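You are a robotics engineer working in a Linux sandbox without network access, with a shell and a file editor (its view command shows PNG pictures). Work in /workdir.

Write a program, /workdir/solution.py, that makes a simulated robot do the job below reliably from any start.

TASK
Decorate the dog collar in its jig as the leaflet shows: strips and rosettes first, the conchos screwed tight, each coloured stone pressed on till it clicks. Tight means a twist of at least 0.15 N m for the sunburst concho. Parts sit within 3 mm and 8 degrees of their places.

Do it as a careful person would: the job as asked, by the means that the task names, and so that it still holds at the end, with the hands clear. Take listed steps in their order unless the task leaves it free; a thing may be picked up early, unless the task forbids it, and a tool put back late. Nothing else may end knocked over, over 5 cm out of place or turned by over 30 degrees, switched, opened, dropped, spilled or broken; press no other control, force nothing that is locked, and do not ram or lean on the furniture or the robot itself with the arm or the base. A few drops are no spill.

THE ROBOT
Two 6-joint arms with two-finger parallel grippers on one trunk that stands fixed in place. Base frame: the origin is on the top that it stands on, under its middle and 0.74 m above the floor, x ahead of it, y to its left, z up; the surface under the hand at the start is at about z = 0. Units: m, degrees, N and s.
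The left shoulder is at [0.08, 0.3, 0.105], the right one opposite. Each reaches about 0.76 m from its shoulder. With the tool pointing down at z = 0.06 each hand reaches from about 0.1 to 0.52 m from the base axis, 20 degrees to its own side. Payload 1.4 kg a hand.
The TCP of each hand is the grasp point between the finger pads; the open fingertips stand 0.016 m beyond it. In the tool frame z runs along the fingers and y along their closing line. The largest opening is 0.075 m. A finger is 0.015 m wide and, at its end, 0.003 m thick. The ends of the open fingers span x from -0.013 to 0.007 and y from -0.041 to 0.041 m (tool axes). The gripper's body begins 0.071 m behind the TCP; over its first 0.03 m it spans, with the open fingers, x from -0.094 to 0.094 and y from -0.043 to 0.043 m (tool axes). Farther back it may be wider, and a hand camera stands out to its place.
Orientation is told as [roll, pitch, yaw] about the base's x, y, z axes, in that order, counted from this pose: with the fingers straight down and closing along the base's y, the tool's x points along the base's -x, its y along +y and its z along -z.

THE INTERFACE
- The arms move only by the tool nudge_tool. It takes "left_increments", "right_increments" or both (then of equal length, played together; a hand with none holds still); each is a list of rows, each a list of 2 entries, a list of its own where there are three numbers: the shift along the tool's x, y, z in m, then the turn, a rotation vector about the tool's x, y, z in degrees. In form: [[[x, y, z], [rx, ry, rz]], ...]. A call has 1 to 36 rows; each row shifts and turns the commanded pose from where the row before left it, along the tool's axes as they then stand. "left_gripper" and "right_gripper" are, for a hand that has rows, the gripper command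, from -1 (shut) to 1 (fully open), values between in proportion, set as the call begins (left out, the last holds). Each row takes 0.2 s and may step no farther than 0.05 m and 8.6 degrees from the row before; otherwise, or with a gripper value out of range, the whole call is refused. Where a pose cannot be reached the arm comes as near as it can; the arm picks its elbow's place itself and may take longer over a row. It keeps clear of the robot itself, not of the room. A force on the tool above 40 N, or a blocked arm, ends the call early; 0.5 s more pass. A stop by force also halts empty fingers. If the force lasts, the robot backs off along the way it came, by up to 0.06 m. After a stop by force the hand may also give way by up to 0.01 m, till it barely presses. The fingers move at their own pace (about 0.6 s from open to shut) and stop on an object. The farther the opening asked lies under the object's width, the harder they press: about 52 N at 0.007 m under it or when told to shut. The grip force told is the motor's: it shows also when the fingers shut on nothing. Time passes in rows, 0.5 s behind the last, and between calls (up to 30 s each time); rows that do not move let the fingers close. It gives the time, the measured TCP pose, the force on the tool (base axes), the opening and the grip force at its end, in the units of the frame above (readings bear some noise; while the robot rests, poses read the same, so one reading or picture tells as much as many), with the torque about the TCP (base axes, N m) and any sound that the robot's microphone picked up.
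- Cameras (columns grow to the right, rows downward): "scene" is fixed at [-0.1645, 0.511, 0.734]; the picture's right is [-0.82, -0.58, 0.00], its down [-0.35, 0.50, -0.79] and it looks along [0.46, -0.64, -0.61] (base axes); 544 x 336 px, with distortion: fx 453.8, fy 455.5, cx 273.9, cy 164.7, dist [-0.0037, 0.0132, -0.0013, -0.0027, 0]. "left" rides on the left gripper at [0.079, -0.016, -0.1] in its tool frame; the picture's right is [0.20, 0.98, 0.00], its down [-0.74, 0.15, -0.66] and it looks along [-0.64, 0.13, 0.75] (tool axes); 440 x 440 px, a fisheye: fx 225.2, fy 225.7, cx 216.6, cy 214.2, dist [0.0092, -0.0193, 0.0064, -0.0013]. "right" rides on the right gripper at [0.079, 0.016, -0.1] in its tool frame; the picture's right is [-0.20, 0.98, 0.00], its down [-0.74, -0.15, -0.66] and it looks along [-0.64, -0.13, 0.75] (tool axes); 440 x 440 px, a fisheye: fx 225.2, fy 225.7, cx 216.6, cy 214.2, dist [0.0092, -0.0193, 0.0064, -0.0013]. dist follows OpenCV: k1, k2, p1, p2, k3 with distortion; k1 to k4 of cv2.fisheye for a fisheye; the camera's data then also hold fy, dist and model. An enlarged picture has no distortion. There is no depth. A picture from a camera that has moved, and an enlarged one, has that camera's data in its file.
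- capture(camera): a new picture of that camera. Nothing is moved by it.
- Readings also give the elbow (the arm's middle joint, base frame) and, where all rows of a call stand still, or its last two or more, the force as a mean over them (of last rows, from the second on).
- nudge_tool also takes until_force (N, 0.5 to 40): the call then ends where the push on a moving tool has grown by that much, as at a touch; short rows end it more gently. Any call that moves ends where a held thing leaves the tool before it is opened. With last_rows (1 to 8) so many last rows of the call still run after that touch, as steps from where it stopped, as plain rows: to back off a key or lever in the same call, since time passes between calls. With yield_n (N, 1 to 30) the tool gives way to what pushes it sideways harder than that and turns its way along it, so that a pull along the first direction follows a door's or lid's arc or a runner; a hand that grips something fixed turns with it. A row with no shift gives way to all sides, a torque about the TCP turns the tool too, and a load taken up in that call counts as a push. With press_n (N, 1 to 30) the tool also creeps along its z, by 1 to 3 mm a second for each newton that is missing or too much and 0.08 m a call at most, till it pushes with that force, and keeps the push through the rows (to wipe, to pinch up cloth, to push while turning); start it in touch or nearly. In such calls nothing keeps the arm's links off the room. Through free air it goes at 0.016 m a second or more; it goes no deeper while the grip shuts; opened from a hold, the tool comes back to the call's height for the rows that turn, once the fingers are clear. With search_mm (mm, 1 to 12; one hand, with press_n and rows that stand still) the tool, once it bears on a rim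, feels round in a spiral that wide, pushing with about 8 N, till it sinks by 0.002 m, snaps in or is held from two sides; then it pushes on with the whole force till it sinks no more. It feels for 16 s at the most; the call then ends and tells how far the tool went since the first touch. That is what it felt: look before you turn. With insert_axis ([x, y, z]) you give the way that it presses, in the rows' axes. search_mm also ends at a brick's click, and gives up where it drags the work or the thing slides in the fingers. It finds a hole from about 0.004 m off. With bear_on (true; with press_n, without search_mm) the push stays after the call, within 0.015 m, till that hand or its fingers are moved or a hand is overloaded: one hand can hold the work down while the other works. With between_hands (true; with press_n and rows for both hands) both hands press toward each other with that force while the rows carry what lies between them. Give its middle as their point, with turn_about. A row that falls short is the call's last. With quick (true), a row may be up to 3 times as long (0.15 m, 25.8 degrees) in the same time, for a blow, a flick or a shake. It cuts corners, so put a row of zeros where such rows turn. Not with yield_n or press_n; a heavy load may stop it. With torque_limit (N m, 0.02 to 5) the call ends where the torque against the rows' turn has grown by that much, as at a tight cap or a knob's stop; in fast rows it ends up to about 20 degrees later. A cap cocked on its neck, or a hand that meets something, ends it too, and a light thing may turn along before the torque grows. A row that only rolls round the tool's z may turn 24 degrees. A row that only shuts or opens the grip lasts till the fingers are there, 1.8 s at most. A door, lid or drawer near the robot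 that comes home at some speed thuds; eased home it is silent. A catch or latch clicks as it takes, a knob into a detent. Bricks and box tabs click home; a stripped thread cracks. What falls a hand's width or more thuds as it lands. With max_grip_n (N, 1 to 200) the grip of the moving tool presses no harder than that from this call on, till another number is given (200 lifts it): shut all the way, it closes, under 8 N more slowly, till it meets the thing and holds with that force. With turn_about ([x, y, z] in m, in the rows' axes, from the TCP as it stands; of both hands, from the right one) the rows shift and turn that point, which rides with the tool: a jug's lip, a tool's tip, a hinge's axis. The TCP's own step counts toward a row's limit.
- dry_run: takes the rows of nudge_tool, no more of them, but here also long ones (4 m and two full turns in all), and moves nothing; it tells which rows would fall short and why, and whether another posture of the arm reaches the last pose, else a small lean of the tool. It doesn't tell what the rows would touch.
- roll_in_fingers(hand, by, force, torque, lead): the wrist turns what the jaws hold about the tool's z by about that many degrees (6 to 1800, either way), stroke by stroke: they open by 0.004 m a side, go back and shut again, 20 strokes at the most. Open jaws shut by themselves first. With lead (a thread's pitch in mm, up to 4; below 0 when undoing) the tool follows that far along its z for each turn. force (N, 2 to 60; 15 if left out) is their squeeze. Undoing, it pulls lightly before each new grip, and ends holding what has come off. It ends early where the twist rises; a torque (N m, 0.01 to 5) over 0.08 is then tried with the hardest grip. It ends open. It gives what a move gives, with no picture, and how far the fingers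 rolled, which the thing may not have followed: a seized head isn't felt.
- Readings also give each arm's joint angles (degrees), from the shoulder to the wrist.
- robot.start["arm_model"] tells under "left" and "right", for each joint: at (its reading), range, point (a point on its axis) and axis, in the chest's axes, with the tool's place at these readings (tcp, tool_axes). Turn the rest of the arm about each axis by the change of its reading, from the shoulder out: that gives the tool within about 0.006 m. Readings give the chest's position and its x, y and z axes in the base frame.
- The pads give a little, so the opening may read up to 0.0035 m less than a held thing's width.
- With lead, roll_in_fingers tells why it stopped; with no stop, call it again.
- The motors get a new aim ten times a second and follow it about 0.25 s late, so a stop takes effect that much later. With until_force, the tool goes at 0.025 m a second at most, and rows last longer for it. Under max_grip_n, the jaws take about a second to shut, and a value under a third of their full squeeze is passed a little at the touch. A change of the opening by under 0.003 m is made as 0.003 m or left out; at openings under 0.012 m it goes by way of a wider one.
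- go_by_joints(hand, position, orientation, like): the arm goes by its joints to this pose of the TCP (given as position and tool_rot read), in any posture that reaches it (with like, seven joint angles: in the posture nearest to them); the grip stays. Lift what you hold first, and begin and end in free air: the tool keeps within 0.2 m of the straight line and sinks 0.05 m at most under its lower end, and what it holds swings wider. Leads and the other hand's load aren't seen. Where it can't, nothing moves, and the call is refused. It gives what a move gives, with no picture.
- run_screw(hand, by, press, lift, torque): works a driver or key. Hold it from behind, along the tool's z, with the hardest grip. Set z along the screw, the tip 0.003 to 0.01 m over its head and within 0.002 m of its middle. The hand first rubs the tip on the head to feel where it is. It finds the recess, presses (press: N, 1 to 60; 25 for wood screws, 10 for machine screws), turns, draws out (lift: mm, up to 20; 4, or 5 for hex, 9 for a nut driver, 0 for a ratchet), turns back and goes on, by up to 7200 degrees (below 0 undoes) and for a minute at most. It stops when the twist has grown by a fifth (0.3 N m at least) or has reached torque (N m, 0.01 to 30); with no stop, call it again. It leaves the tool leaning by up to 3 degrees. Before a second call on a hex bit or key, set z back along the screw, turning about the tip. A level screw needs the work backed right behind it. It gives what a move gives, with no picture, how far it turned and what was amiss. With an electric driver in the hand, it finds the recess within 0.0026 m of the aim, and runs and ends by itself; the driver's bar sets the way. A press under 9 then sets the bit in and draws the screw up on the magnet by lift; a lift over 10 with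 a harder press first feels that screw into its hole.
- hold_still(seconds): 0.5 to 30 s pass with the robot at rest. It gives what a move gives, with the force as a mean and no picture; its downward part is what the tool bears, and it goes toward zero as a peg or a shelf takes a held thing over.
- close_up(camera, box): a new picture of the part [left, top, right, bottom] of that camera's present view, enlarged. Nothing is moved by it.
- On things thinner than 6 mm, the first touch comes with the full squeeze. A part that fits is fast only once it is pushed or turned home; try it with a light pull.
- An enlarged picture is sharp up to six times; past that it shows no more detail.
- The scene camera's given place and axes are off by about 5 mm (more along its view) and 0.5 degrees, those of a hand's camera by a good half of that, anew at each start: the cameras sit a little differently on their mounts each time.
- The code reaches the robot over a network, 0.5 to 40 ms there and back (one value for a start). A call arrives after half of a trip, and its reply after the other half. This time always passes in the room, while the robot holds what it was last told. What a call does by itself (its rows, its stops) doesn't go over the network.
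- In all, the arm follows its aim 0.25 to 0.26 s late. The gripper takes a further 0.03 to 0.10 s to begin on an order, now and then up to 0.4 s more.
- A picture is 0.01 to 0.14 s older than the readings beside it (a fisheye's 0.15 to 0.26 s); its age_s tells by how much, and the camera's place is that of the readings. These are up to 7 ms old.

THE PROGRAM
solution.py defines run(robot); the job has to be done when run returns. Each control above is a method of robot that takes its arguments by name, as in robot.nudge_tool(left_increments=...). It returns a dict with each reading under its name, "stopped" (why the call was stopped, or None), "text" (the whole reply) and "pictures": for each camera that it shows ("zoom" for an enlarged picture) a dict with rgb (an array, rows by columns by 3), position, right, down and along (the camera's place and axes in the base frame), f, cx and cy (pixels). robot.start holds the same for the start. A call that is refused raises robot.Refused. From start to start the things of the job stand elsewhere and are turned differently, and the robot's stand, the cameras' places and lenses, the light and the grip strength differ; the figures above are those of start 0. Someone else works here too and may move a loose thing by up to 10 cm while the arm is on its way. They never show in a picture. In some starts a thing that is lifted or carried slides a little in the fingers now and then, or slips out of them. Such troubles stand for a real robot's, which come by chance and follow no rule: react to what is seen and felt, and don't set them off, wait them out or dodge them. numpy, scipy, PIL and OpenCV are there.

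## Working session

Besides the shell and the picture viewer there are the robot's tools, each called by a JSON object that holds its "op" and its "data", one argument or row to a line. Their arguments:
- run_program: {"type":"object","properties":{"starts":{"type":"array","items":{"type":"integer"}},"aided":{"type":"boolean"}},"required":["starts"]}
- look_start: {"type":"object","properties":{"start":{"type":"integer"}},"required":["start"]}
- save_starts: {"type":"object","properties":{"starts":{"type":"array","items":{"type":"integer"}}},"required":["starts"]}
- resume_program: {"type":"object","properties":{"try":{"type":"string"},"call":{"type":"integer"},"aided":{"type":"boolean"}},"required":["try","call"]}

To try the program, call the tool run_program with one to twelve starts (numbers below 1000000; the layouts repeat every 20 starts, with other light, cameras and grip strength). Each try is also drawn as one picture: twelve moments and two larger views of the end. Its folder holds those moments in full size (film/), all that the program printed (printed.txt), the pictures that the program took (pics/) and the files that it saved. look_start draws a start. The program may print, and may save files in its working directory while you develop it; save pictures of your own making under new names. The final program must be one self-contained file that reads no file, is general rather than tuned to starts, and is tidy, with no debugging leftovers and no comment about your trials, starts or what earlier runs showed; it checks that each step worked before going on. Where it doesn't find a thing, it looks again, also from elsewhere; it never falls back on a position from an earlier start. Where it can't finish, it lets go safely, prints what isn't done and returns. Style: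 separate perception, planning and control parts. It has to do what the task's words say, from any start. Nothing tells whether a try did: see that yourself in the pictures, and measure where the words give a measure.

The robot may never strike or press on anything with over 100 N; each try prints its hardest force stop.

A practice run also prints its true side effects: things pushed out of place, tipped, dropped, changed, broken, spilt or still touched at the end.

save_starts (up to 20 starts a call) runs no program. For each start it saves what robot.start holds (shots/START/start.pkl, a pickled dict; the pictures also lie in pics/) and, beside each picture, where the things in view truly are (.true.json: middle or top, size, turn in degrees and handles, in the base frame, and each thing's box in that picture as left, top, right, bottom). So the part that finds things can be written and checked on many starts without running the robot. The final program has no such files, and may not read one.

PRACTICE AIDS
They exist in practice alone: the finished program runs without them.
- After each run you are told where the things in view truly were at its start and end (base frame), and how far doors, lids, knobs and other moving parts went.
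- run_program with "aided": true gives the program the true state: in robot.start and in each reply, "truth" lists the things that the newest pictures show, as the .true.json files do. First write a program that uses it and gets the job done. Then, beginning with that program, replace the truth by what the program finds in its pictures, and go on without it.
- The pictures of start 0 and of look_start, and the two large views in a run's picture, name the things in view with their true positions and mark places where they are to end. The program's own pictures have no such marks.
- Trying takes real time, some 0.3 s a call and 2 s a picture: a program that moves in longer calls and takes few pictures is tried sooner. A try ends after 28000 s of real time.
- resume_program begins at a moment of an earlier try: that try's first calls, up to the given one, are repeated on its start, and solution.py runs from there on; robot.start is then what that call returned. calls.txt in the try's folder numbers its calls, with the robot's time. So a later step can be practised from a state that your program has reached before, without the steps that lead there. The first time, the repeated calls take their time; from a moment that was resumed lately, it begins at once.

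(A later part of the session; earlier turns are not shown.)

```bash
cd /workdir; cat src/c_picture.py
```

```text
# ======================================================================================
# Perception
# ======================================================================================

class Picture:
    """One picture and its lens. Points are given in the camera's frame."""

    def __init__(self, data):
        self.rgb = np.asarray(data["rgb"], np.float32)
        self.focal = np.array([data["f"], data.get("fy") or data["f"]])
        self.centre = np.array([data["cx"], data["cy"]])
        self.size = np.array(self.rgb.shape[1::-1])
        self.fisheye = data.get("model") == "fisheye"
        self.distortion = data.get("dist")
        self.stated_pose = pose(data["position"],
                                np.array([data["right"], data["down"], data["along"]]).T)

    def bend(self, angles):
        k, square = self.distortion, angles ** 2
        return angles * (1 + square * (k[0] + square * (k[1] + square * (k[2] + square * k[3]))))

    def project(self, points):
        plane, depth = points[..., :2], points[..., 2:]
        if self.fisheye:
            radius = np.maximum(np.linalg.norm(plane, axis=-1, keepdims=True), 1e-12)
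            return self.centre + self.focal * plane / radius * self.bend(
                np.minimum(np.arctan2(radius, depth), 1.4))
        plane = plane / np.maximum(depth, 1e-3)
        if self.distortion is not None:
            k1, k2, p1, p2, k3 = self.distortion
            square = np.minimum((plane ** 2).sum(-1, keepdims=True), 1.0)
            plane = (plane * (1 + square * (k1 + square * (k2 + square * k3)))
                     + 2 * plane * (plane @ [[p2], [p1]]) + square * [p2, p1])
        return self.centre + self.focal * plane

    def rays(self, pixels):
        plane = (np.asarray(pixels, float) - self.centre) / self.focal
        if not self.fisheye:
            return unit(np.concatenate([plane, np.ones_like(plane[..., :1])], -1))
        bent = np.linalg.norm(plane, axis=-1, keepdims=True)
        angles = 2 * bent - self.bend(bent)
        return np.concatenate([unit(plane) * np.sin(angles), np.cos(angles)], -1)

    def shows(self, pixels, border=3.0):
        inside = ((pixels > border) & (pixels < self.size - 1 - border)).all(-1)
        if self.fisheye:
            inside &= np.linalg.norm((pixels - self.centre) / self.focal, axis=-1) < 1.0
        return inside

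    def sample(self, pixels, image=None):
        pixels = np.asarray(pixels, np.float32)
        grid = pixels.reshape(len(pixels), -1, 2)
        values = cv2.remap(self.rgb if image is None else image, grid, None, cv2.INTER_LINEAR,
                           borderMode=cv2.BORDER_REPLICATE)
        return values.reshape(pixels.shape[:-1] + (-1,))

    def find_edges(self, pixels, normals, colours, reach):
        """Seeks along each normal for a fall of its colour: the offset and the steepness."""
        step, rim = 0.5, 6
        offsets = step * np.arange(-np.ceil(reach / step) - rim, np.ceil(reach / step) + rim + 1)
        lines = pixels[:, None] + offsets[:, None] * normals[:, None]
        aside = normals[:, None, ::-1] * [1.2, -1.2]
        profile = sum(self.sample(lines + side * aside) for side in (-1, 0, 1)) / 3
        fall = -gaussian_filter1d((profile * colours[:, None]).sum(-1), max(1.6, reach / 5),
                                  axis=1, order=1)[:, rim - 1:1 - rim] / step
        offsets = offsets[rim:-rim]
        before, here, after = fall[:, :-2], fall[:, 1:-1], fall[:, 2:]
        peaks = np.where((here >= before) & (here > after), np.maximum(here, 0), 0)
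        best = (np.sqrt(peaks) * np.exp(-0.5 * (offsets / reach) ** 2)).argmax(1)
        at = np.arange(len(best)), best
        curvature = np.minimum(before[at] - 2 * here[at] + after[at], -1e-6)
        fine = np.clip(0.5 * (before[at] - after[at]) / curvature, -1, 1)
        return offsets[best] + step * fine, peaks[at]


@dataclass
class Look:
    """Pictures from one place of a camera, the widest first, and what hides things there."""

    pictures: list
    camera: np.ndarray
    blockers: list = field(default_factory=list)

    @property
    def eye(self):
        return self.camera[:3, 3]

    def local(self, points):
        return (points - self.eye) @ self.camera[:3, :3]

    def hidden(self, points, margin=0.5 * MM):
        """Whether a blocker, a solid with its pose in the camera's frame, hides each point."""
        local, hidden = self.local(points), np.zeros(len(points), bool)
        for solid, frame in self.blockers:
            into = inverse(frame)
            hidden |= solid.hides(into[:3, 3], apply(into, local), margin)
        return hidden

    def on_level(self, picture, pixels, height):
        """Where the rays through these pixels meet a level plane."""
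        rays = picture.rays(pixels) @ self.camera[:3, :3].T
        return self.eye + rays * ((height - self.eye[2]) / np.minimum(rays[..., 2:], -1e-3))

    def measure(self, edges, reach, pivot):
        """Seeks each edge in the sharpest picture that shows it.

        Gives for each edge in view how its place in the picture changes with a twist about
        the pivot, how far off it was found (both in pixels), and the steepness there.
        """
        edges = edges[~self.hidden(edges.points, 0.5 * MM + 0.3 * reach)]
        rows = [np.empty((0, 9))]
        for picture in sorted(self.pictures, key=lambda p: -p.focal[0]):
            shown = picture.shows(picture.project(self.local(edges.points)))
            if not shown.any():
                continue
            seen, edges = edges[shown], edges[~shown]
            pixels = picture.project(self.local(seen.points))
            slopes = np.stack([picture.project(self.local(seen.points + 1e-5 * axis)) - pixels
                               for axis in np.eye(3)], -1) / 1e-5
            normals = unit(np.einsum("nij,nj->ni", slopes, seen.along))[:, ::-1] * [1, -1]
            pulls = np.einsum("ni,nij->nj", normals, slopes)
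            sides = np.where((pulls * seen.outward).sum(1, keepdims=True) < 0, -1, 1)
            span = max(1.5, reach * picture.focal[0] / np.linalg.norm(pivot - self.eye))
            offsets, steepness = picture.find_edges(pixels, normals * sides, seen.colour, span)
            pulls *= sides
            rows.append(np.c_[pulls, np.cross(seen.points - pivot, pulls), offsets,
                              steepness * max(1.0, span / 8), np.full(len(seen), span)])
        return np.vstack(rows)


@dataclass
class Fit:
    """A rigid motion that lays a shape on the pictures, and how well they bear it out."""

    motion: np.ndarray
    information: np.ndarray
    in_view: int
    matched: int

    @property
    def support(self):
        return self.matched / max(self.in_view, 1)


def fit_edges(looks, edges_from, pivot, covariance, reaches):
    """Moves a shape till its edges, as edges_from(eye) gives them, meet those in the looks.

    The covariance is that of the shape's twist about the pivot beforehand; the reaches
    tell, round by round, how far from its place an edge is sought.
    """
    prior, twist = np.linalg.inv(covariance), np.zeros(6)
    for reach in reaches:
        moved = motion(twist, pivot)
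        rows = np.vstack([look.measure(edges_from(apply(inverse(moved), look.eye)).moved(moved),
                                       reach, apply(moved, pivot)) for look in looks])
        found = rows[rows[:, 7] > 1.5]
        slopes, offsets, noise = found[:, :6], found[:, 6], np.maximum(0.5, found[:, 8] / 4)
        trust = 0.3 * np.minimum(1.0, found[:, 7] / 6) / noise ** 2
        step = np.zeros(6)
        for softness in (4, 2, 1, 1, 1):
            weights = trust / (1 + ((offsets - slopes @ step) / (softness * noise)) ** 2)
            information = slopes.T @ (slopes * weights[:, None])
            step = np.linalg.solve(information + prior,
                                   slopes.T @ (weights * offsets) - prior @ twist)
        twist = twist_of(motion(step, apply(moved, pivot)) @ moved, pivot)
    matched = (np.abs(offsets - slopes @ step) < 1.6 * noise) & (found[:, 7] > 3)
    return Fit(motion(twist, pivot), information, len(rows), int(matched.sum()))


# --------------------------------------------------------------------------------------
# Finding the bench, and the cameras on it
# --------------------------------------------------------------------------------------

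def colour_features(rgb):
    """Brightness and two measures of hue, all of which only shift with the light."""
    logs = np.log(np.asarray(rgb, np.float32) + 12)
    return logs @ np.array([[0.3, 1.0, 1.5], [0.4, 0.0, -3.0], [0.3, -1.0, 1.5]], np.float32)


def level_grid(xs, ys, spacing, height):
    x, y = np.meshgrid(np.arange(*xs, spacing), np.arange(*ys, spacing), indexing="ij")
    return np.stack([x, y, np.full(x.shape, height)], -1)


def find_bench(look):
    """The bench's pose in the look's frame, from a top view of the table, and its score."""
    spacing, picture = 4 * MM, look.pictures[0]
    table = level_grid((-0.1, 0.72), (-0.8, 0.8), spacing, 0.01)
    pixels = picture.project(look.local(table))
    view = colour_features(picture.sample(pixels))
    shown = picture.shows(pixels)
    view[~shown] = np.median(view[shown], axis=0)
    best = (-1.0, np.eye(4))
    for yaw in np.arange(-30, 31, 2) * DEG:
        turned = pose(axes=rotation(yaw * UP))
        corners = apply(turned, rectangle((-0.05, 0.185), (-0.3, 0.275), 0))
        spans = np.c_[corners.min(0), corners.max(0)]
        patch = level_grid(spans[0], spans[1], spacing, 0)
        on_bench = apply(inverse(turned), patch)
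        model = colour_features(Bench.paint(on_bench))
        inside = within(on_bench, ((-0.05, 0.185), (-0.3, 0.275))).astype(np.float32)
        model = (model - model[inside > 0].mean(0)) * inside[..., None]
        scores = cv2.matchTemplate(view, model, cv2.TM_CCOEFF_NORMED) / np.sqrt(inside.mean())
        at = np.unravel_index(scores.argmax(), scores.shape)
        if scores[at] > best[0]:
            best = (float(scores[at]), shifted(turned, (table[at] - patch[0, 0]) * [1, 1, 0]))
    return best[1], best[0]


def match_bench(look, pivot, covariance):
    """The motion of the bench, within the covariance, that best matches its colours."""
    picture, random = look.pictures[0], np.random.default_rng(0)
    points = random.uniform([-0.06, -0.32, 0], [0.2, 0.29, 0], (3000, 3))
    points[:, 2] = Bench.height(points)
    points = points[picture.shows(picture.project(look.local(points)), 15)
                    & ~look.hidden(points, 8 * MM)
                    & (np.linalg.norm(points - look.eye, axis=1) < 0.45)][:500]
    if len(points) < 100:
        return np.eye(4)
    model = colour_features(Bench.paint(points))
    model = unit((model - model.mean(0)).ravel())
    prior, mean, scatter = np.linalg.inv(covariance), np.zeros(6), 1.5 * covariance
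    for blur, count in ((5, 1500), (4, 700), (3, 500), (2, 400), (1.5, 300), (1.2, 300), (1, 300)):
        image = colour_features(cv2.GaussianBlur(picture.rgb, (0, 0), blur))
        twists = random.multivariate_normal(mean, scatter, count)
        turns = Rotation.from_rotvec(twists[:, 3:]).as_matrix().transpose(0, 2, 1)
        places = pivot + twists[:, None, :3] + (points - pivot) @ turns
        seen = picture.sample(picture.project(look.local(places)), image)
        scores = unit((seen - seen.mean(1, keepdims=True)).reshape(count, -1)) @ model
        scores -= 0.002 * np.einsum("ni,ij,nj->n", twists, prior, twists)
        elite = twists[np.argsort(-scores)[:25]]
        mean, scatter = elite[:10].mean(0), 1.3 * np.cov(elite.T) + 0.002 * covariance
    return motion(mean, pivot)


class ArmModel:
    """Where the tool and its camera truly are for given joint readings, learnt from looks.

    The unknowns are an offset of each joint, a shift of the arm's foot, a turn of the
    tool and the sag of shoulder and elbow. What the newest look shows beyond them is
    kept as a correction.
    """

    DOUBT = np.r_[np.array([2, 1, 1, 4, 4, 4]) * DEG, 0.02, 0.03, 0.012, np.full(3, 0.3 * DEG),
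                  np.full(2, 1.5 * DEG)]
    ROUGHNESS = spread(0.7 * MM, 0.15 * DEG)

    def __init__(self, chain, base, mount):
        self.chain, self.base, self.mount = chain, base, mount
        self.values, self.covariance = np.zeros(len(self.DOUBT)), np.diag(self.DOUBT ** 2)
        self.correction = np.eye(4)
        self.sightings = []

    def levers(self, joints):
        tool, _, points = self.chain.solve(joints)
        return np.linalg.norm(tool[:2, 3] - points[1:3, :2], axis=1) - 0.25

    def offsets(self, joints):
        return self.values[:6] + np.r_[0, self.values[12:] * self.levers(joints), 0, 0, 0]

    def plain(self, joints):
        return (shifted(self.base, self.values[6:9])
                @ self.chain.forward(joints + self.offsets(joints))
                @ pose(axes=rotation(self.values[9:12])))

    def tool(self, joints):
        return self.correction @ self.plain(joints)

    def joints_for(self, tool, near=None):
        goal = (inverse(self.correction @ shifted(self.base, self.values[6:9])) @ tool
                @ pose(axes=rotation(-self.values[9:12])))
        true = self.chain.backward(goal, None if near is None else near + self.values[:6])
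        return None if true is None else true - self.offsets(true - self.values[:6])

    def jacobian(self, joints):
        """How the tool's twist in the bench frame follows the joints."""
        return np.kron(np.eye(2), self.base[:3, :3]) @ self.chain.jacobian(joints + self.values[:6])

    def sensitivity(self, joints):
        by_joints = self.jacobian(joints)
        by_turn = np.vstack([np.zeros((3, 3)), self.plain(joints)[:3, :3]])
        return np.c_[by_joints, np.eye(6, 3), by_turn, by_joints[:, 1:3] * self.levers(joints)]

    def uncertainty(self, joints):
        slopes = self.sensitivity(joints)
        return slopes @ self.covariance @ slopes.T + self.ROUGHNESS

    def learn(self, joints, camera, information):
        """Takes in where a look found the camera, with that finding's information."""
        weight = np.linalg.inv(np.linalg.inv(information + np.linalg.inv(spread(0.05, 0.2)))
                               + self.ROUGHNESS)
        self.sightings = [old for old in self.sightings[-80:]
                          if np.abs(old[0] - joints).max() > 4 * DEG] + [(joints, camera, weight)]
        for _ in range(3 if len(self.sightings) < 8 else 1):
            normal, pull = np.diag(self.DOUBT ** -2.0), -self.values / self.DOUBT ** 2
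            for posture, seen, weight in self.sightings:
                slopes = self.sensitivity(posture)
                error = difference(seen @ inverse(self.mount), self.plain(posture))
                if len(self.sightings) > 6:
                    weight = weight / (1 + error @ weight @ error / 30)
                normal, pull = normal + slopes.T @ weight @ slopes, pull + slopes.T @ weight @ error
            self.covariance = np.linalg.inv(normal)
            self.values = self.values + self.covariance @ pull
        self.correction = camera @ inverse(self.mount) @ inverse(self.plain(joints))


def slide_bench(look, doubt):
    """The shift of the bench along its length that best matches its colours."""
    picture = look.pictures[0]
    points = level_grid((-0.032, 0.168), (-0.42, 0.4), 4 * MM, 0.0).reshape(-1, 3)
    points[:, 2] = Bench.height(points * [1, 0, 0])
    pixels = picture.project(look.local(points))
    shown = picture.shows(pixels) & ~look.hidden(points, 4 * MM)
    if shown.sum() < 200:
        return np.eye(4)
    points, seen = points[shown], colour_features(picture.sample(pixels[shown]))
    seen = unit((seen - seen.mean(0)).ravel())

    def score(shift):
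        model = colour_features(Bench.paint(points - [0, shift, 0]))
        return seen @ unit((model - model.mean(0)).ravel()) - 0.001 * (shift / doubt) ** 2

    return pose([0, max(np.arange(-4 * doubt, 4 * doubt, 2 * MM), key=score), 0])


def locate_camera(look, pivot, covariance, edges_from):
    """Corrects the look's camera pose by the bench's edges; None where they don't fit."""
    def attempt(camera, reaches):
        trial = Look(look.pictures, camera, look.blockers)
        fit = fit_edges([trial], edges_from, pivot, 4 * covariance, np.array(reaches) * MM)
        trial.camera = inverse(fit.motion) @ camera
        return fit, trial

    doubt = np.sqrt(np.linalg.eigvalsh(covariance[:3, :3]).max())
    tries = [attempt(look.camera, (4, 2, 1, 0.5, 0.3))] if doubt < 3 * MM else []
    if not tries or tries[0][0].support < 0.6:
        wider = covariance + spread(3 * MM, 0.7 * DEG)
        for start in (np.eye(4), match_bench(look, pivot, wider)):
            _, trial = attempt(inverse(start) @ look.camera, (10, 7, 4, 2, 1))
            slide = slide_bench(trial, max(doubt, 4 * MM))
            tries.append(attempt(inverse(slide) @ trial.camera, (4, 2, 1, 0.5, 0.3)))
    fit, trial = max(tries, key=lambda tried: tried[0].matched)
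    if fit.support < (0.45 if doubt < 3 * MM else 0.65) or fit.matched < 60:
        return None
    look.camera = trial.camera
    return fit


def fit_mount(pictures, opening, mount):
    """The camera's true pose on the hand, from pictures of the fingers; None if they fail."""
    tips = Gripper.TIP * UP
    fit = fit_edges([Look(pictures, mount)], lambda eye: Gripper.edges(opening, eye), tips,
                    spread(3 * MM, 0.3 * DEG), np.array([7, 6, 4, 2.5, 1.5, 0.8, 0.4, 0.3]) * MM)
    return inverse(fit.motion) @ mount if fit.support > 0.5 else None
```

```bash
cd /workdir; cat src/f_hand.py; cat dev/harness.py; cat dev/common.py; cat build.sh
```

```text
# ======================================================================================
# Control
# ======================================================================================

class Trouble(Exception):
    """A step didn't go as planned."""


class Hand:
    """One arm with its gripper and camera. Tool poses are true ones, in the bench frame."""

    # The angle by which friction holds each joint off its aim, and each joint's stiffness.
    SLACK = np.array([0.3, 0.8, 0.5, 0.62, 0.58, 0.42]) * DEG
    STIFFNESS = np.array([80.0, 80.0, 80.0, 10.0, 10.0, 10.0])
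    MOST_ROWS = 36

    def __init__(self, robot, name, bench):
        self.robot, self.name = robot, name
        self.chain = Chain(robot.start, name)
        self.read(robot.start)
        self.aim = self.joints
        self.bias = np.zeros(6)
        self.heard = ""
        self.lens = Picture(robot.start["pictures"][name])
        mount = inverse(self.chain.forward(self.joints)) @ self.lens.stated_pose
        self.model = ArmModel(self.chain, inverse(bench), mount)

    # ---- readings

    def read(self, reply):
        told = Rotation.from_euler("xyz", reply[self.name + "_tool_rot"], degrees=True)
        rounded = np.array(reply[self.name + "_joint angles"])[Chain.JOINTS] * DEG
        exact = self.chain.backward(
            pose(reply[self.name + "_position"], told.as_matrix() @ TOOL_DOWN), rounded)
        self.joints = rounded if exact is None else exact
        self.opening = reply[self.name + "_opening"]
        self.reply = reply

    @property
    def tool(self):
        return self.model.tool(self.joints)

    def joints_for(self, tool, near=None):
        joints = self.model.joints_for(tool, self.joints if near is None else near)
        if joints is None or self.chain.margin(joints) < 0:
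            raise Trouble(f"the {self.name} hand can't reach a pose")
        return joints

    # ---- moves

    def jump(self, tool):
        """Goes to the pose by the robot's own path, which also tells what the arm aims at."""
        self.aim = self.model.joints_for(tool)
        goal = self.chain.forward(self.aim)
        turn = Rotation.from_matrix(goal[:3, :3] @ TOOL_DOWN).as_euler("xyz", degrees=True)
        self.read(self.robot.go_by_joints(hand=self.name, position=goal[:3, 3].tolist(),
                                          orientation=turn.tolist()))

    def play(self, postures, **options):
        """Aims the joints at these postures in turn, 0.2 s each; tells why it was stopped."""
        for first in range(0, len(postures), self.MOST_ROWS):
            rows, last = [], self.chain.forward(self.aim)
            for self.aim in postures[first:first + self.MOST_ROWS]:
                frame = self.chain.forward(self.aim)
                step, last = inverse(last) @ frame, frame
                rows.append([step[:3, 3].tolist(), (rotation_vector(step[:3, :3]) / DEG).tolist()])
            self.read(self.robot.nudge_tool(**{self.name + "_increments": rows}, **options))
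            if self.reply["stopped"]:
                self.aim = self.joints
                return self.reply["stopped"]
        return None

    def ramp(self, start, end, stride=0.03, turn=6 * DEG):
        """Postures from one to another, with the tool's place on a straight line."""
        first, last = self.chain.forward(start), self.chain.forward(end)
        shift = last[:3, 3] - first[:3, 3]
        count = int(max(np.linalg.norm(shift) / stride, np.abs(end - start).max() / turn,
                        np.linalg.norm(difference(last, first)[3:]) / turn)) + 1
        postures = []
        for share in np.arange(1, count + 1) / count:
            between = start + share * (end - start)
            frame = self.chain.forward(between)
            frame[:3, 3] = first[:3, 3] + share * shift
            straight = self.chain.backward(frame, between)
            fits = straight is not None and self.chain.margin(straight) > 0
            postures.append(straight if fits else between)
        return postures

    def travel(self, *tools, stride=0.03, **options):
        postures = [self.aim]
        for tool in tools:
            goal = self.model.joints_for(tool)
            postures += self.ramp(postures[-1], goal, stride)
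        return self.play(postures[1:] + [postures[-1]], **options)

    def quiver(self, joints):
        """A swing of all joints across their slack that leaves the tool's place nearly still."""
        signs = np.array([[1 - 2 * (code >> i & 1) for i in range(6)] for code in range(32)])
        swings = signs * self.SLACK
        shifts = swings @ self.model.jacobian(joints)[:3].T
        return swings[np.linalg.norm(shifts * [1, 1, 2], axis=1).argmin()]

    def shake_in(self, joints, strength=1.7, swings=14):
        """Postures that quiver ever less about these joints, so that friction lets them centre."""
        quiver = self.quiver(joints)
        sizes = np.linspace(strength, 0.6, swings) * (-1) ** np.arange(swings)
        return [joints + size * quiver for size in sizes for _ in range(2)] + [joints] * 2

    def settle(self, tool, tolerance=0.5 * MM, tries=4):
        """Brings the tool to a nearby pose in free air, as exactly as the joints allow."""
        goal = self.joints_for(tool)
        for _ in range(tries):
            self.play(self.ramp(self.aim, goal + self.bias, 0.01) + self.shake_in(goal + self.bias))
            self.bias = np.clip(self.bias + 0.6 * (goal - self.joints), -0.6 * DEG, 0.6 * DEG)
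            if np.linalg.norm(difference(tool, self.tool)[:3]) < tolerance:
                break

    def set_opening(self, opening, **options):
        command = float(np.clip(2 * opening / Gripper.FULL_OPENING - 1, -1, 1))
        return self.play([self.aim] * 5, **{self.name + "_gripper": command}, **options)

    # ---- pictures

    def blockers(self):
        frame = inverse(self.model.mount)
        return [(solid, frame) for solid in Gripper.fingers(self.opening) + [Gripper.BODY]]

    def zoom(self, camera, point, radius):
        """An enlarged picture of a ball about the point, for the camera at that pose."""
        local = apply(inverse(camera), point)
        size = float(self.lens.size.min())
        half = np.clip(self.lens.focal[0] * radius / np.linalg.norm(local), size / 12, size / 4)
        middle = np.clip(self.lens.project(local), half, size - half)
        box = np.r_[middle - half, middle + half].tolist()
        return Picture(self.robot.close_up(camera=self.name, box=box)["pictures"]["zoom"])

    def look(self, zooms=(), edges_from=Bench().edges, blockers=()):
        """Takes pictures, wide and enlarged, and finds in them where the camera is."""
        tool = self.tool
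        camera = tool @ self.model.mount
        pictures = [Picture(self.robot.capture(camera=self.name)["pictures"][self.name])]
        pictures += [self.zoom(camera, point, radius) for point, radius in zooms]
        look = Look(pictures, camera, self.blockers() + list(blockers))
        look.fit = locate_camera(look, tool[:3, 3], self.model.uncertainty(self.joints), edges_from)
        if look.fit:
            self.model.learn(self.joints, look.camera, look.fit.information)
        return look

    def calibrate_mount(self):
        mount = self.model.mount
        pictures = [self.zoom(mount, np.array([0, side * self.opening / 2, 3 * MM]), 0.026)
                    for side in (-1, 1)]
        found = fit_mount(pictures, self.opening, mount)
        if found is not None:
            self.model.mount = found
        return found is not None

# ---- dev harness
import pickle as _pickle, time as _time, traceback as _tb
class Rec:
    def __init__(s,robot):
        s.robot=robot; s.log=[('start',{},robot.start)]; s.Refused=robot.Refused; s.start=robot.start; s.n=0; s.truth=robot.start.get('truth')
    def __getattr__(s,n):
        def f(**k):
            r=getattr(s.robot,n)(**k); s.n+=1
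            if r.get('truth') is not None: s.truth=r['truth']
            s.log.append((n,k,r)); return r
        return f
    def note(s,name,**k): s.log.append(('note',name,k))
    def save(s,name='log.pkl'): _pickle.dump(s.log,open(name,'wb'))
np.set_printoptions(suppress=True,linewidth=200,precision=2)
def run(robot):
    global REC
    REC=Rec(robot)
    try: main(REC)
    except Exception: print(_tb.format_exc())
    finally: REC.save()
import sys,pickle,time,glob
exec(''.join(open(f).read() for f in sorted(glob.glob('/workdir/src/[a-z]_*.py'))))
from scipy.optimize import least_squares
np.set_printoptions(suppress=True,linewidth=200,precision=2)
U=np.array([MM]*3+[DEG]*3)
def mkpic(d):
    p=Picture.__new__(Picture); p.__dict__.update(d); p.rgb=np.asarray(p.rgb,np.float32); return p
def mklook(k):
    return Look([mkpic(d) for d in k['look']['pictures']],k['look']['camera'],[(s,inverse(k['mount'])) for s in Gripper.fingers(k['opening'])+[Gripper.BODY]])
def notes(pattern,name='look'):
    out=[]
    for d in sorted(glob.glob('/workdir/runs/'+pattern)):
        try: log=pickle.load(open(d+'/log.pkl','rb'))
        except FileNotFoundError: continue
        for n,k,r in log:
            if n=='note' and k==name: r['dir']=d.split('/')[-1]; out.append(r)
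    return out
def show(look,i,edges=None,crop=None,size=None,gamma=0.8,label=None):
    p=look.pictures[i]; im=(255*(np.clip(p.rgb[:,:,::-1],0,255)/255)**gamma).astype(np.uint8); o=np.zeros(2)
    if crop is not None:
        c=p.project(look.local(crop[0])); r=crop[1]*p.focal[0]/np.linalg.norm(crop[0]-look.eye); o=np.round(c-r); n=int(2*r)
        im=cv2.warpAffine(im,np.array([[1,0,-o[0]],[0,1,-o[1]]]),(n,n))
    s=(size or im.shape[1])/im.shape[1]; im=cv2.resize(im,None,fx=s,fy=s,interpolation=cv2.INTER_CUBIC if s>1 else cv2.INTER_AREA)
    if size: im=cv2.resize(im,(size,size))
    if edges is not None:
        e=edges[~look.hidden(edges.points)]
        for u in p.project(look.local(e.points)):
            u=(u-o+.5)*s-.5
            if abs(u).max()<3000: cv2.circle(im,tuple(np.round(u*8).astype(int)),6,(0,255,0),-1,cv2.LINE_AA,3)
    if label: cv2.putText(im,label,(2,12),0,0.4,(0,255,255),1)
    return im
def sheet(ims,cols,name='/workdir/pics/m1.png'):
    ims=list(ims); ims+=[np.zeros_like(ims[0])]*(-len(ims)%cols)
    cv2.imwrite(name,np.vstack([np.hstack(ims[i:i+cols]) for i in range(0,len(ims),cols)]))
def measure_idx(look,edges,reach,pivot):
    """dev version: returns index, pulls, offsets, steepness"""
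    idx=np.arange(len(edges)); keep=~look.hidden(edges.points,0.7*MM); out=[]
    for picture in sorted(look.pictures,key=lambda p:-p.focal[0]):
        shown=keep&picture.shows(picture.project(look.local(edges.points))); keep&=~shown
        if not shown.any(): continue
        r=Look([picture],look.camera).measure(edges[shown],reach,pivot); out.append(np.c_[r,idx[shown]])
    return np.vstack(out) if out else np.zeros((0,10))
def bundle(items,make,v0,sd,reaches,names=None):
    """items: dict(look, frame, cov, pivot); make(v,item)->shape with edges(eye); frames get refined"""
    v=np.array(v0,float); sd=np.array(sd,float)
    for it in items: it['tw']=np.zeros(6)
    for reach in reaches:
        H=np.diag(sd**-2.); g=-(v-v0)/sd**2; keep=[]; allr=[]; cache={}
        def shapes(it):
            key=it.get('key')
            if key not in cache: cache[key]=[make(v,it)]+[make(v+1e-3*np.eye(len(v))[j],it) for j in range(len(v))]
            return cache[key]
        for it in items:
            l=it['look']; F=motion(it['tw'],it['pivot'])@it['frame']; eye=apply(inverse(F),l.eye); S=shapes(it); e=S[0].edges(eye); ew=e.moved(F)
            r=measure_idx(l,ew,reach*MM,it['pivot']); it['n']=len(r); r=r[r[:,7]>2.5]; i=r[:,9].astype(int); D=[]
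            for s in S[1:]:
                e2=s.edges(eye); D.append((((e2.points-e.points)@F[:3,:3].T)[i]*r[:,:3]).sum(1)/1e-3 if len(e2)==len(e) else np.zeros(len(i)))
            A=r[:,:6]; B=np.clip(np.array(D).T,-40,40); y=r[:,6]; nz=np.maximum(0.5,r[:,8]/4); Pi=np.linalg.inv(it['cov']); st=np.zeros(6)
            for soft in (3,2,1,1):
                w=np.minimum(1,r[:,7]/6)/nz**2/(1+((y-A@st)/(soft*nz))**2); Haa=A.T@(A*w[:,None])+Pi; ga=A.T@(w*y)-Pi@it['tw']; st=np.linalg.solve(Haa,ga)
            Hab=A.T@(B*w[:,None]); X=np.linalg.solve(Haa,Hab); H+=B.T@(B*w[:,None])-Hab.T@X; g+=B.T@(w*y)-Hab.T@st; keep.append((st,X)); allr.append(y-A@st)
            it['support']=(abs(y-A@st)<0.8).sum()/max(it['n'],1); it['res']=(i,y-A@st,e)
        dv=np.linalg.solve(H,g); v+=dv
        for it,(st,X) in zip(items,keep): it['tw']=it['tw']+st-X@dv
    for it in items: it['fitted']=motion(it['tw'],it['pivot'])@it['frame']
    print('median res',np.median(abs(np.concatenate(allr))).round(3),'support',np.array([it['support'] for it in items]))
    print(' '.join('%s=%.2f(%.2f)'%t for t in zip(names or range(len(v)),v,np.sqrt(np.diag(np.linalg.inv(H))))))
    make(v,items[0]); return v
#!/bin/bash
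cd /workdir; cat src/[a-z]_*.py "$@" > solution.py; python3 -c "import solution"
```

```bash
cd /workdir; cat dev/e6.py; cat dev/v1.py
```

```text
U=np.array([MM]*3+[DEG]*3)
LOG=open('verbose.txt','w')
def say(*a): print(*a,file=LOG,flush=True)
def down(p,yaw=0,pitch=0): return pose(p,rotation(UP*yaw*DEG)@rotation([0,-pitch*DEG,0])@TOOL_DOWN)
def fit_part(looks, shape, frame, covariance, reaches):
    pivot = apply(frame, shape.HEIGHT / 2 * UP)
    fit = fit_edges(looks, lambda eye: shape.edges(apply(inverse(frame), eye)).moved(frame), pivot, covariance, np.array(reaches)*MM)
    return fit.motion @ frame, fit
def best_fit(looks,shape,frame,cov,reaches=(3,2,1,0.5,0.3,0.2)):
    yaws=(0,10,20) if shape.name=='concho' else (0,7.5,15) if shape.name=='rosette' else (0,)
    F,fit=max((fit_part(looks,shape,frame@pose(axes=rotation(UP*y*DEG)),cov,reaches) for y in yaws),key=lambda t:t[1].matched)
    if shape.period: d=yaw_of(inverse(frame)@F); F=F@pose(axes=rotation(UP*(wrapped(d,shape.period)-d)))
    return F,fit
BENCH=Bench(); COLLAR=Collar()
def glide(h,tool,speed=0.6*MM,tail=12,strength=1.7,**k):
    goal=h.joints_for(tool)+h.bias; start=h.aim
    n=max(2,int(np.linalg.norm(difference(h.chain.forward(goal),h.chain.forward(start))[:3])/speed))
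    qv=h.quiver(goal)
    Q=[start+(goal-start)*(i+1)/n+strength*qv*(-1)**(i//2) for i in range(n-n%4+4) ]
    Q=[start+(goal-start)*min(1,(i+1)/n)+strength*qv*(-1)**(i//2) for i in range(n-n%4+4)]
    return h.play(Q+h.shake_in(goal,strength,tail),**k)
PLACED=[]
def unhid(e,eye):
    for s,F in PLACED:
        I=inverse(F); e=e[~s.solid.hides(apply(I,eye),apply(I,e.points),0.2*MM)]
    return e
def pins(eye): return unhid(Edges.join([p.edges(eye) for p in COLLAR.pins]),eye)
def landmarks(eye): return BENCH.edges(eye)+pins(eye)
def follow(h,tools,lead=0.8,**k):
    Q=[h.aim]
    for T in tools: Q.append(h.joints_for(T,Q[-1]))
    Q=np.array(Q[1:]); V=np.gradient(Q,axis=0)
    Q=Q+lead*h.SLACK*np.clip(V/(0.1*DEG),-1,1)
    return h.play(list(Q)+[Q[-1]],**k)
def swirl(h,tool,radius,rows=48,strength=1.7):
    goal=h.joints_for(tool)+h.bias; start=h.aim; qv=h.quiver(goal); Ji=np.linalg.inv(h.model.jacobian(goal)); Q=[]
    for i in range(rows):
        u=(i+1)/rows; rr=radius*np.sin(np.pi*u**1.5)**.7 if u<1 else 0; a=2*np.pi*i/14
        Q.append(start+(goal-start)*min(1,4*u)+Ji@np.r_[rr*np.cos(a),rr*np.sin(a),0,0,0,0]+strength*qv*(-1)**(i//2))
    return h.play(Q+h.shake_in(goal,strength,10))
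def main(r):
    ros=sorted([t['centre'] for t in r.start['truth'] if 'rosette' in t['name']],key=lambda c:c[1])
    org=np.array([ros[0][0]-0.085,ros[0][1]+0.215,0])
    p=Picture(r.start['pictures']['scene']); B,sc=find_bench(Look([p],p.stated_pose))
    things=[(t['name'],np.array(t['centre'])-org,t) for t in r.start['truth'] if t['name'] in('stone stud','sunburst concho','leather rosette','leather overlay strip')]
    h=Hand(r,'right',B); sg=-1; home=h.tool
    def look(tag,zooms=(),edges=landmarks,blockers=(),**k):
        P=h.tool; l=h.look(zooms,edges,blockers)
        say(r.n,'look',tag,'FAIL' if not l.fit else (difference(h.tool,P)/U,round(l.fit.support,2)))
        r.note('look',tag=tag,h=h.name,q=h.joints,look=dict(pictures=[x.__dict__ for x in l.pictures],camera=l.camera),mount=h.model.mount,opening=h.opening,ok=bool(l.fit),**k)
        return l
    def extra():
        return {k:v for k,v in h.reply.items() if not k.startswith(('left_','right_','chest','right joints')) and k not in('text','stopped','pictures','truth')}
    def state(tag,T):
        say(r.n,tag,'err',difference(h.tool,T)/U,'F',h.reply['right_force'],h.reply['right_ft_torque'],'op',h.opening,h.reply['right_gripper_force'],h.reply['stopped'],extra())
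    h.jump(shifted(home,[-0.03,0,0.0]))
    h.travel(down([0.07,sg*0.22,0.16],0,5)); look('survey')
    h.travel(down([0.08,sg*0.13,0.10],0,0)); look('fingers'); say('mount',h.calibrate_mount()); look('fingers')
    def nearest(kind,p): return min((t for t in things if kind in t[0]),key=lambda t:np.linalg.norm(t[1][:2]-p))

    def pick(shape,kind,near,yaw,low,width,force):
        n,c,t=nearest(kind,near); F=pose([c[0],c[1],t['foot_top_z'][0]],rotation(UP*DEG*(t['yaw']+90 if kind=='strip' else 11.25)))
        R=shape.POINT if kind=='strip' else shape.RADIUS
        def G(F): return down(F[:3,3]+[0,0,Gripper.TIP+low],yaw+(yaw_of(F)/DEG if kind=='strip' else 0))
        for i in range(2):
            h.travel(shifted(h.tool,[0,0,0.03]),shifted(G(F),[0,0,0.05]),shifted(G(F),[0,0,0.025]),right_gripper=(width+0.010)/0.0375-1,max_grip_n=force)
            l=look('over',[(F[:3,3],R+0.012)])
            t=min((t for t in r.truth if kind in t['name']),key=lambda t:np.linalg.norm(t['centre']-org-F[:3,3])); c=t['centre']-org
            if np.linalg.norm((c-F[:3,3])[:2])<0.004: break
            F=pose([c[0],c[1],t['foot_top_z'][0]])
        if kind=='stone': shape=max((Stone(c) for c in('red','white','blue')),key=lambda s:best_fit([l],s,F,spread([3*MM,3*MM,0.4*MM],[0.5*DEG,0.5*DEG,5*DEG]))[1].matched)
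        F2,fit=best_fit([l],shape,F,spread([3*MM,3*MM,0.4*MM],[0.5*DEG,0.5*DEG,5*DEG])); say('  part',difference(F2,F)/U,fit.support); F=F2
        T=shifted(G(F),[0,0,shape.HEIGHT-low+0.003]); h.settle(T,tries=2); state('pre',T)
        l=look('pre',[(F[:3,3],R+0.008)]); F2,fit=best_fit([l],shape,F,spread([1*MM,1*MM,0.4*MM],[0.5*DEG,0.5*DEG,5*DEG])); say('  part',difference(F2,F)/U,fit.support); F=F2
        T=G(F); glide(h,shifted(T,[0,0,-0.0007])); state('down',T)
        h.set_opening(0); h.play([h.aim]*4); state('shut',T); grip=inverse(h.tool)@F
        h.travel(shifted(T,[0,0,0.012]),shifted(T,[0,0,0.03]),stride=0.004); state('lift',T)
        return shape,grip,R
    def inhand(l,shape,grip):
        lt=Look(l.pictures,h.model.mount,h.blockers())
        g,fit=best_fit([lt],shape,grip,spread([1.5*MM,1*MM,0.15*MM],[1*DEG,3*DEG,3*DEG])); say('  grip',difference(g,grip)/U,fit.support,g[:3,3]/MM); return g

    def collar(l,y):
        st=COLLAR.stitches; st=st[abs(st.points[:,1]-y)<0.05]
        fit=fit_edges([l],lambda eye:unhid(st,eye)+pins(eye),np.array([0,y,0.0143]),spread(1*MM,0.4*DEG),np.array([1,0.6,0.4,0.3,0.2])*MM)
        say('  collar',twist_of(fit.motion,np.array([0,y,0.0143]))/U,fit.matched,fit.in_view); return fit.motion
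    def place(shape,grip,R,y,top,final,yaw=None):
        def sight(tag):
            nonlocal grip
            blk=[(shape.solid,inverse(h.model.mount)@grip)]
            l=look(tag,[((h.tool@grip)[:3,3]-[0,0,0.004],max(R+0.008,0.033))],blockers=blk,grip=grip); grip=inhand(l,shape,grip); C=collar(l,y)
            now=inverse(C)@h.tool@grip; say('  PART at',(now[:3,3]-[0,y,0])/MM,rotation_vector(now[:3,:3])/DEG); return C,now[:3,3]-[0,y,0]
        def goal(C,z): return C@pose([0,y,z],rotation(UP*(0 if shape.name=='strip' else yaw_of(h.tool@grip))))@inverse(grip)
        T=goal(np.eye(4),top); h.travel(shifted(h.tool,[0,0,0.02]),shifted(T,[0,0,0.035]),shifted(T,[0,0,0.015]))
        C,at=sight('hover'); T=goal(C,top+0.0025); h.settle(T,tries=3); state('hover',T)
        C,at=sight('hover'); T=goal(C,top-0.004); glide(h,T); state('in',T)
        for i in range(4):
            C,at=sight('in')
            if at[2]<top-0.0015: break
            T=goal(C,top-0.003); swirl(h,T,(1.5+i)*MM); state('swirl',T)
        T=goal(C,final); glide(h,T); state('home',T); sight('home')
        return T,grip,C
    def leave(width,y,R):
        h.set_opening(width+0.006); h.travel(shifted(h.tool,[0,0,0.03]),stride=0.005); return look('after',[(np.array([0,y,0.017]),R+0.01)])
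    def flat(kind):
        c=[t for t in things if kind in t[0] and t[2]['tilt']<2 and 0.064<t[1][0]<0.13 or kind in t[0] and t[2]['tilt']<2 and t[1][1]<-0.3 and t[1][0]<0.15]
        t=min(c,key=lambda t:np.linalg.norm(t[1][:2]+org[:2]-[0.2,-0.25])); return t[1][:2]
    s,g,R=pick(Strip(),'strip',[0.15,-0.19],90,0,0.0257,15); place(s,g,R,-0.128,0.0222,0.0148); PLACED.append((s,pose([0,-0.128,0.0143]))); leave(0.0257,-0.128,R)
    s,g,R=pick(Stone('red'),'stone',flat('stone'),0,0.0025,0.016,200); y={'white':-0.096,'red':-0.128,'blue':-0.160}[s.colour]; say(s.colour); T,g,C=place(s,g,R,y,0.0222,0.0175)
    base=h.aim.copy()
    for f in (0,8,16,25,38):
        h.play([base+h.model.jacobian(h.joints).T@np.r_[0,0,-f*u,0,0,0]/h.STIFFNESS for u in (.25,.5,.75,1,1,1)]); state('press %d'%f,T)
        glide(h,shifted(T,[0,0,0.002])); state('pull',T)
        l=look('pressed',[(np.array([0,y,0.02]),0.033)]); g=inhand(l,s,g); say('  part at',(inverse(collar(l,y))@h.tool@g)[:3,3]/MM)
        glide(h,T)
    leave(0.016,y,R)
    T=down([0,y,0.029+0.016+0.003]); h.set_opening(0); h.settle(T); base=h.aim.copy()
    for f in (8,16,25,38):
        h.play([base+h.model.jacobian(h.joints).T@np.r_[0,0,-f*u,0,0,0]/h.STIFFNESS for u in (.25,.5,.75,1,1,1)]); state('top press %d'%f,T)
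    h.play([base]*4); leave(0.016,y,R)
    s,g,R=pick(Rosette('red'),'rosette',[0.085,-0.215],0,-0.0005,0.0366,15); place(s,g,R,0,0.0228,0.0153); PLACED.append((s,pose([0,0,0.0143]))); leave(0.0366,0,R)
    def flat(kind):
        c=[t for t in things if kind in t[0] and t[2]['tilt']<2 and 0.064<t[1][0]<0.13 or kind in t[0] and t[2]['tilt']<2 and t[1][1]<-0.3 and t[1][0]<0.15]
        return min(c,key=lambda t:np.linalg.norm(t[1][:2]+org[:2]-[0.2,-0.25]))[1][:2]
    s,g,R=pick(Concho(),'concho',flat('concho'),110,0.003,0.027,40); T,g,C=place(s,g,R,0,0.0228,0.0170)
    part=h.tool@g; say('J',h.aim/DEG); PLACED.append((s,pose([0,0,0.018])))
    def at(yaw,z): return C@down([0,0,z+0.019],yaw)
    def see(tag):
        nonlocal part,C
        l=look(tag,[(np.array([0,0,0.02]),0.033)]); C=collar(l,0)
        part,fit=best_fit([l],s,pose([0,0,part[2,3]]),spread([0.2*MM,0.2*MM,1.5*MM],[1*DEG,1*DEG,8*DEG]).copy()); part=inverse(C)@part; say('  concho',twist_of(part,np.zeros(3))/U,round(fit.support,2),'tool',h.tool[:3,3]/MM)
    tight=False; z=part[2,3]
    for stroke in range(12):
        for a in (110,65,20,-25):
            stop=follow(h,[at(b,z-0.0007) for b in np.linspace(a,a-45,7)]); lag=(h.aim-h.joints)/DEG
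            say('   turn',a-45,'lag',lag[5].round(2),'T',h.reply['right_ft_torque'][2],extra())
            if lag[5]>1.3: tight=True; break
        if tight:
            a-=45
            if a<-40:
                h.set_opening(0.037); follow(h,[at(b,z+0.002) for b in np.linspace(a,110,24)]); h.settle(at(110,z),tries=1); a=110
            h.set_opening(0,max_grip_n=200); h.play([h.aim]*3)
            for b in np.arange(a,a-45,-1.5):
                follow(h,[at(b,z),at(b-1.5,z)]); lag=(h.aim-h.joints)/DEG
                say('   tighten',b-1.5,'lag',lag[5].round(2),'T',h.reply['right_ft_torque'],h.reply['right_gripper_force'],h.reply['stopped'],extra())
                if h.reply['stopped']: break
        h.set_opening(0.037); see('stroke'); z=part[2,3]
        if tight: break
        follow(h,[at(b,z+0.002) for b in np.linspace(-70,110,24)])
        h.settle(at(110,z),tries=1); h.set_opening(0,max_grip_n=20); h.play([h.aim]*3)
    leave(0.031,0,R)
exec(open('/workdir/dev/common.py').read())
N=notes(sys.argv[1]); tags=sys.argv[2].split(','); a,b=(int(x) for x in sys.argv[3:5]) if len(sys.argv)>3 else (0,12)
ims=[]
for i,k in enumerate(N):
    if k['tag'] in tags or tags==['all']:
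        l=mklook(k); ims.append(show(l,len(l.pictures)-1,size=400,gamma=0.7,label='%d %s'%(i,k['tag'])))
print(len(ims)); sheet(ims[a:b],4)
```

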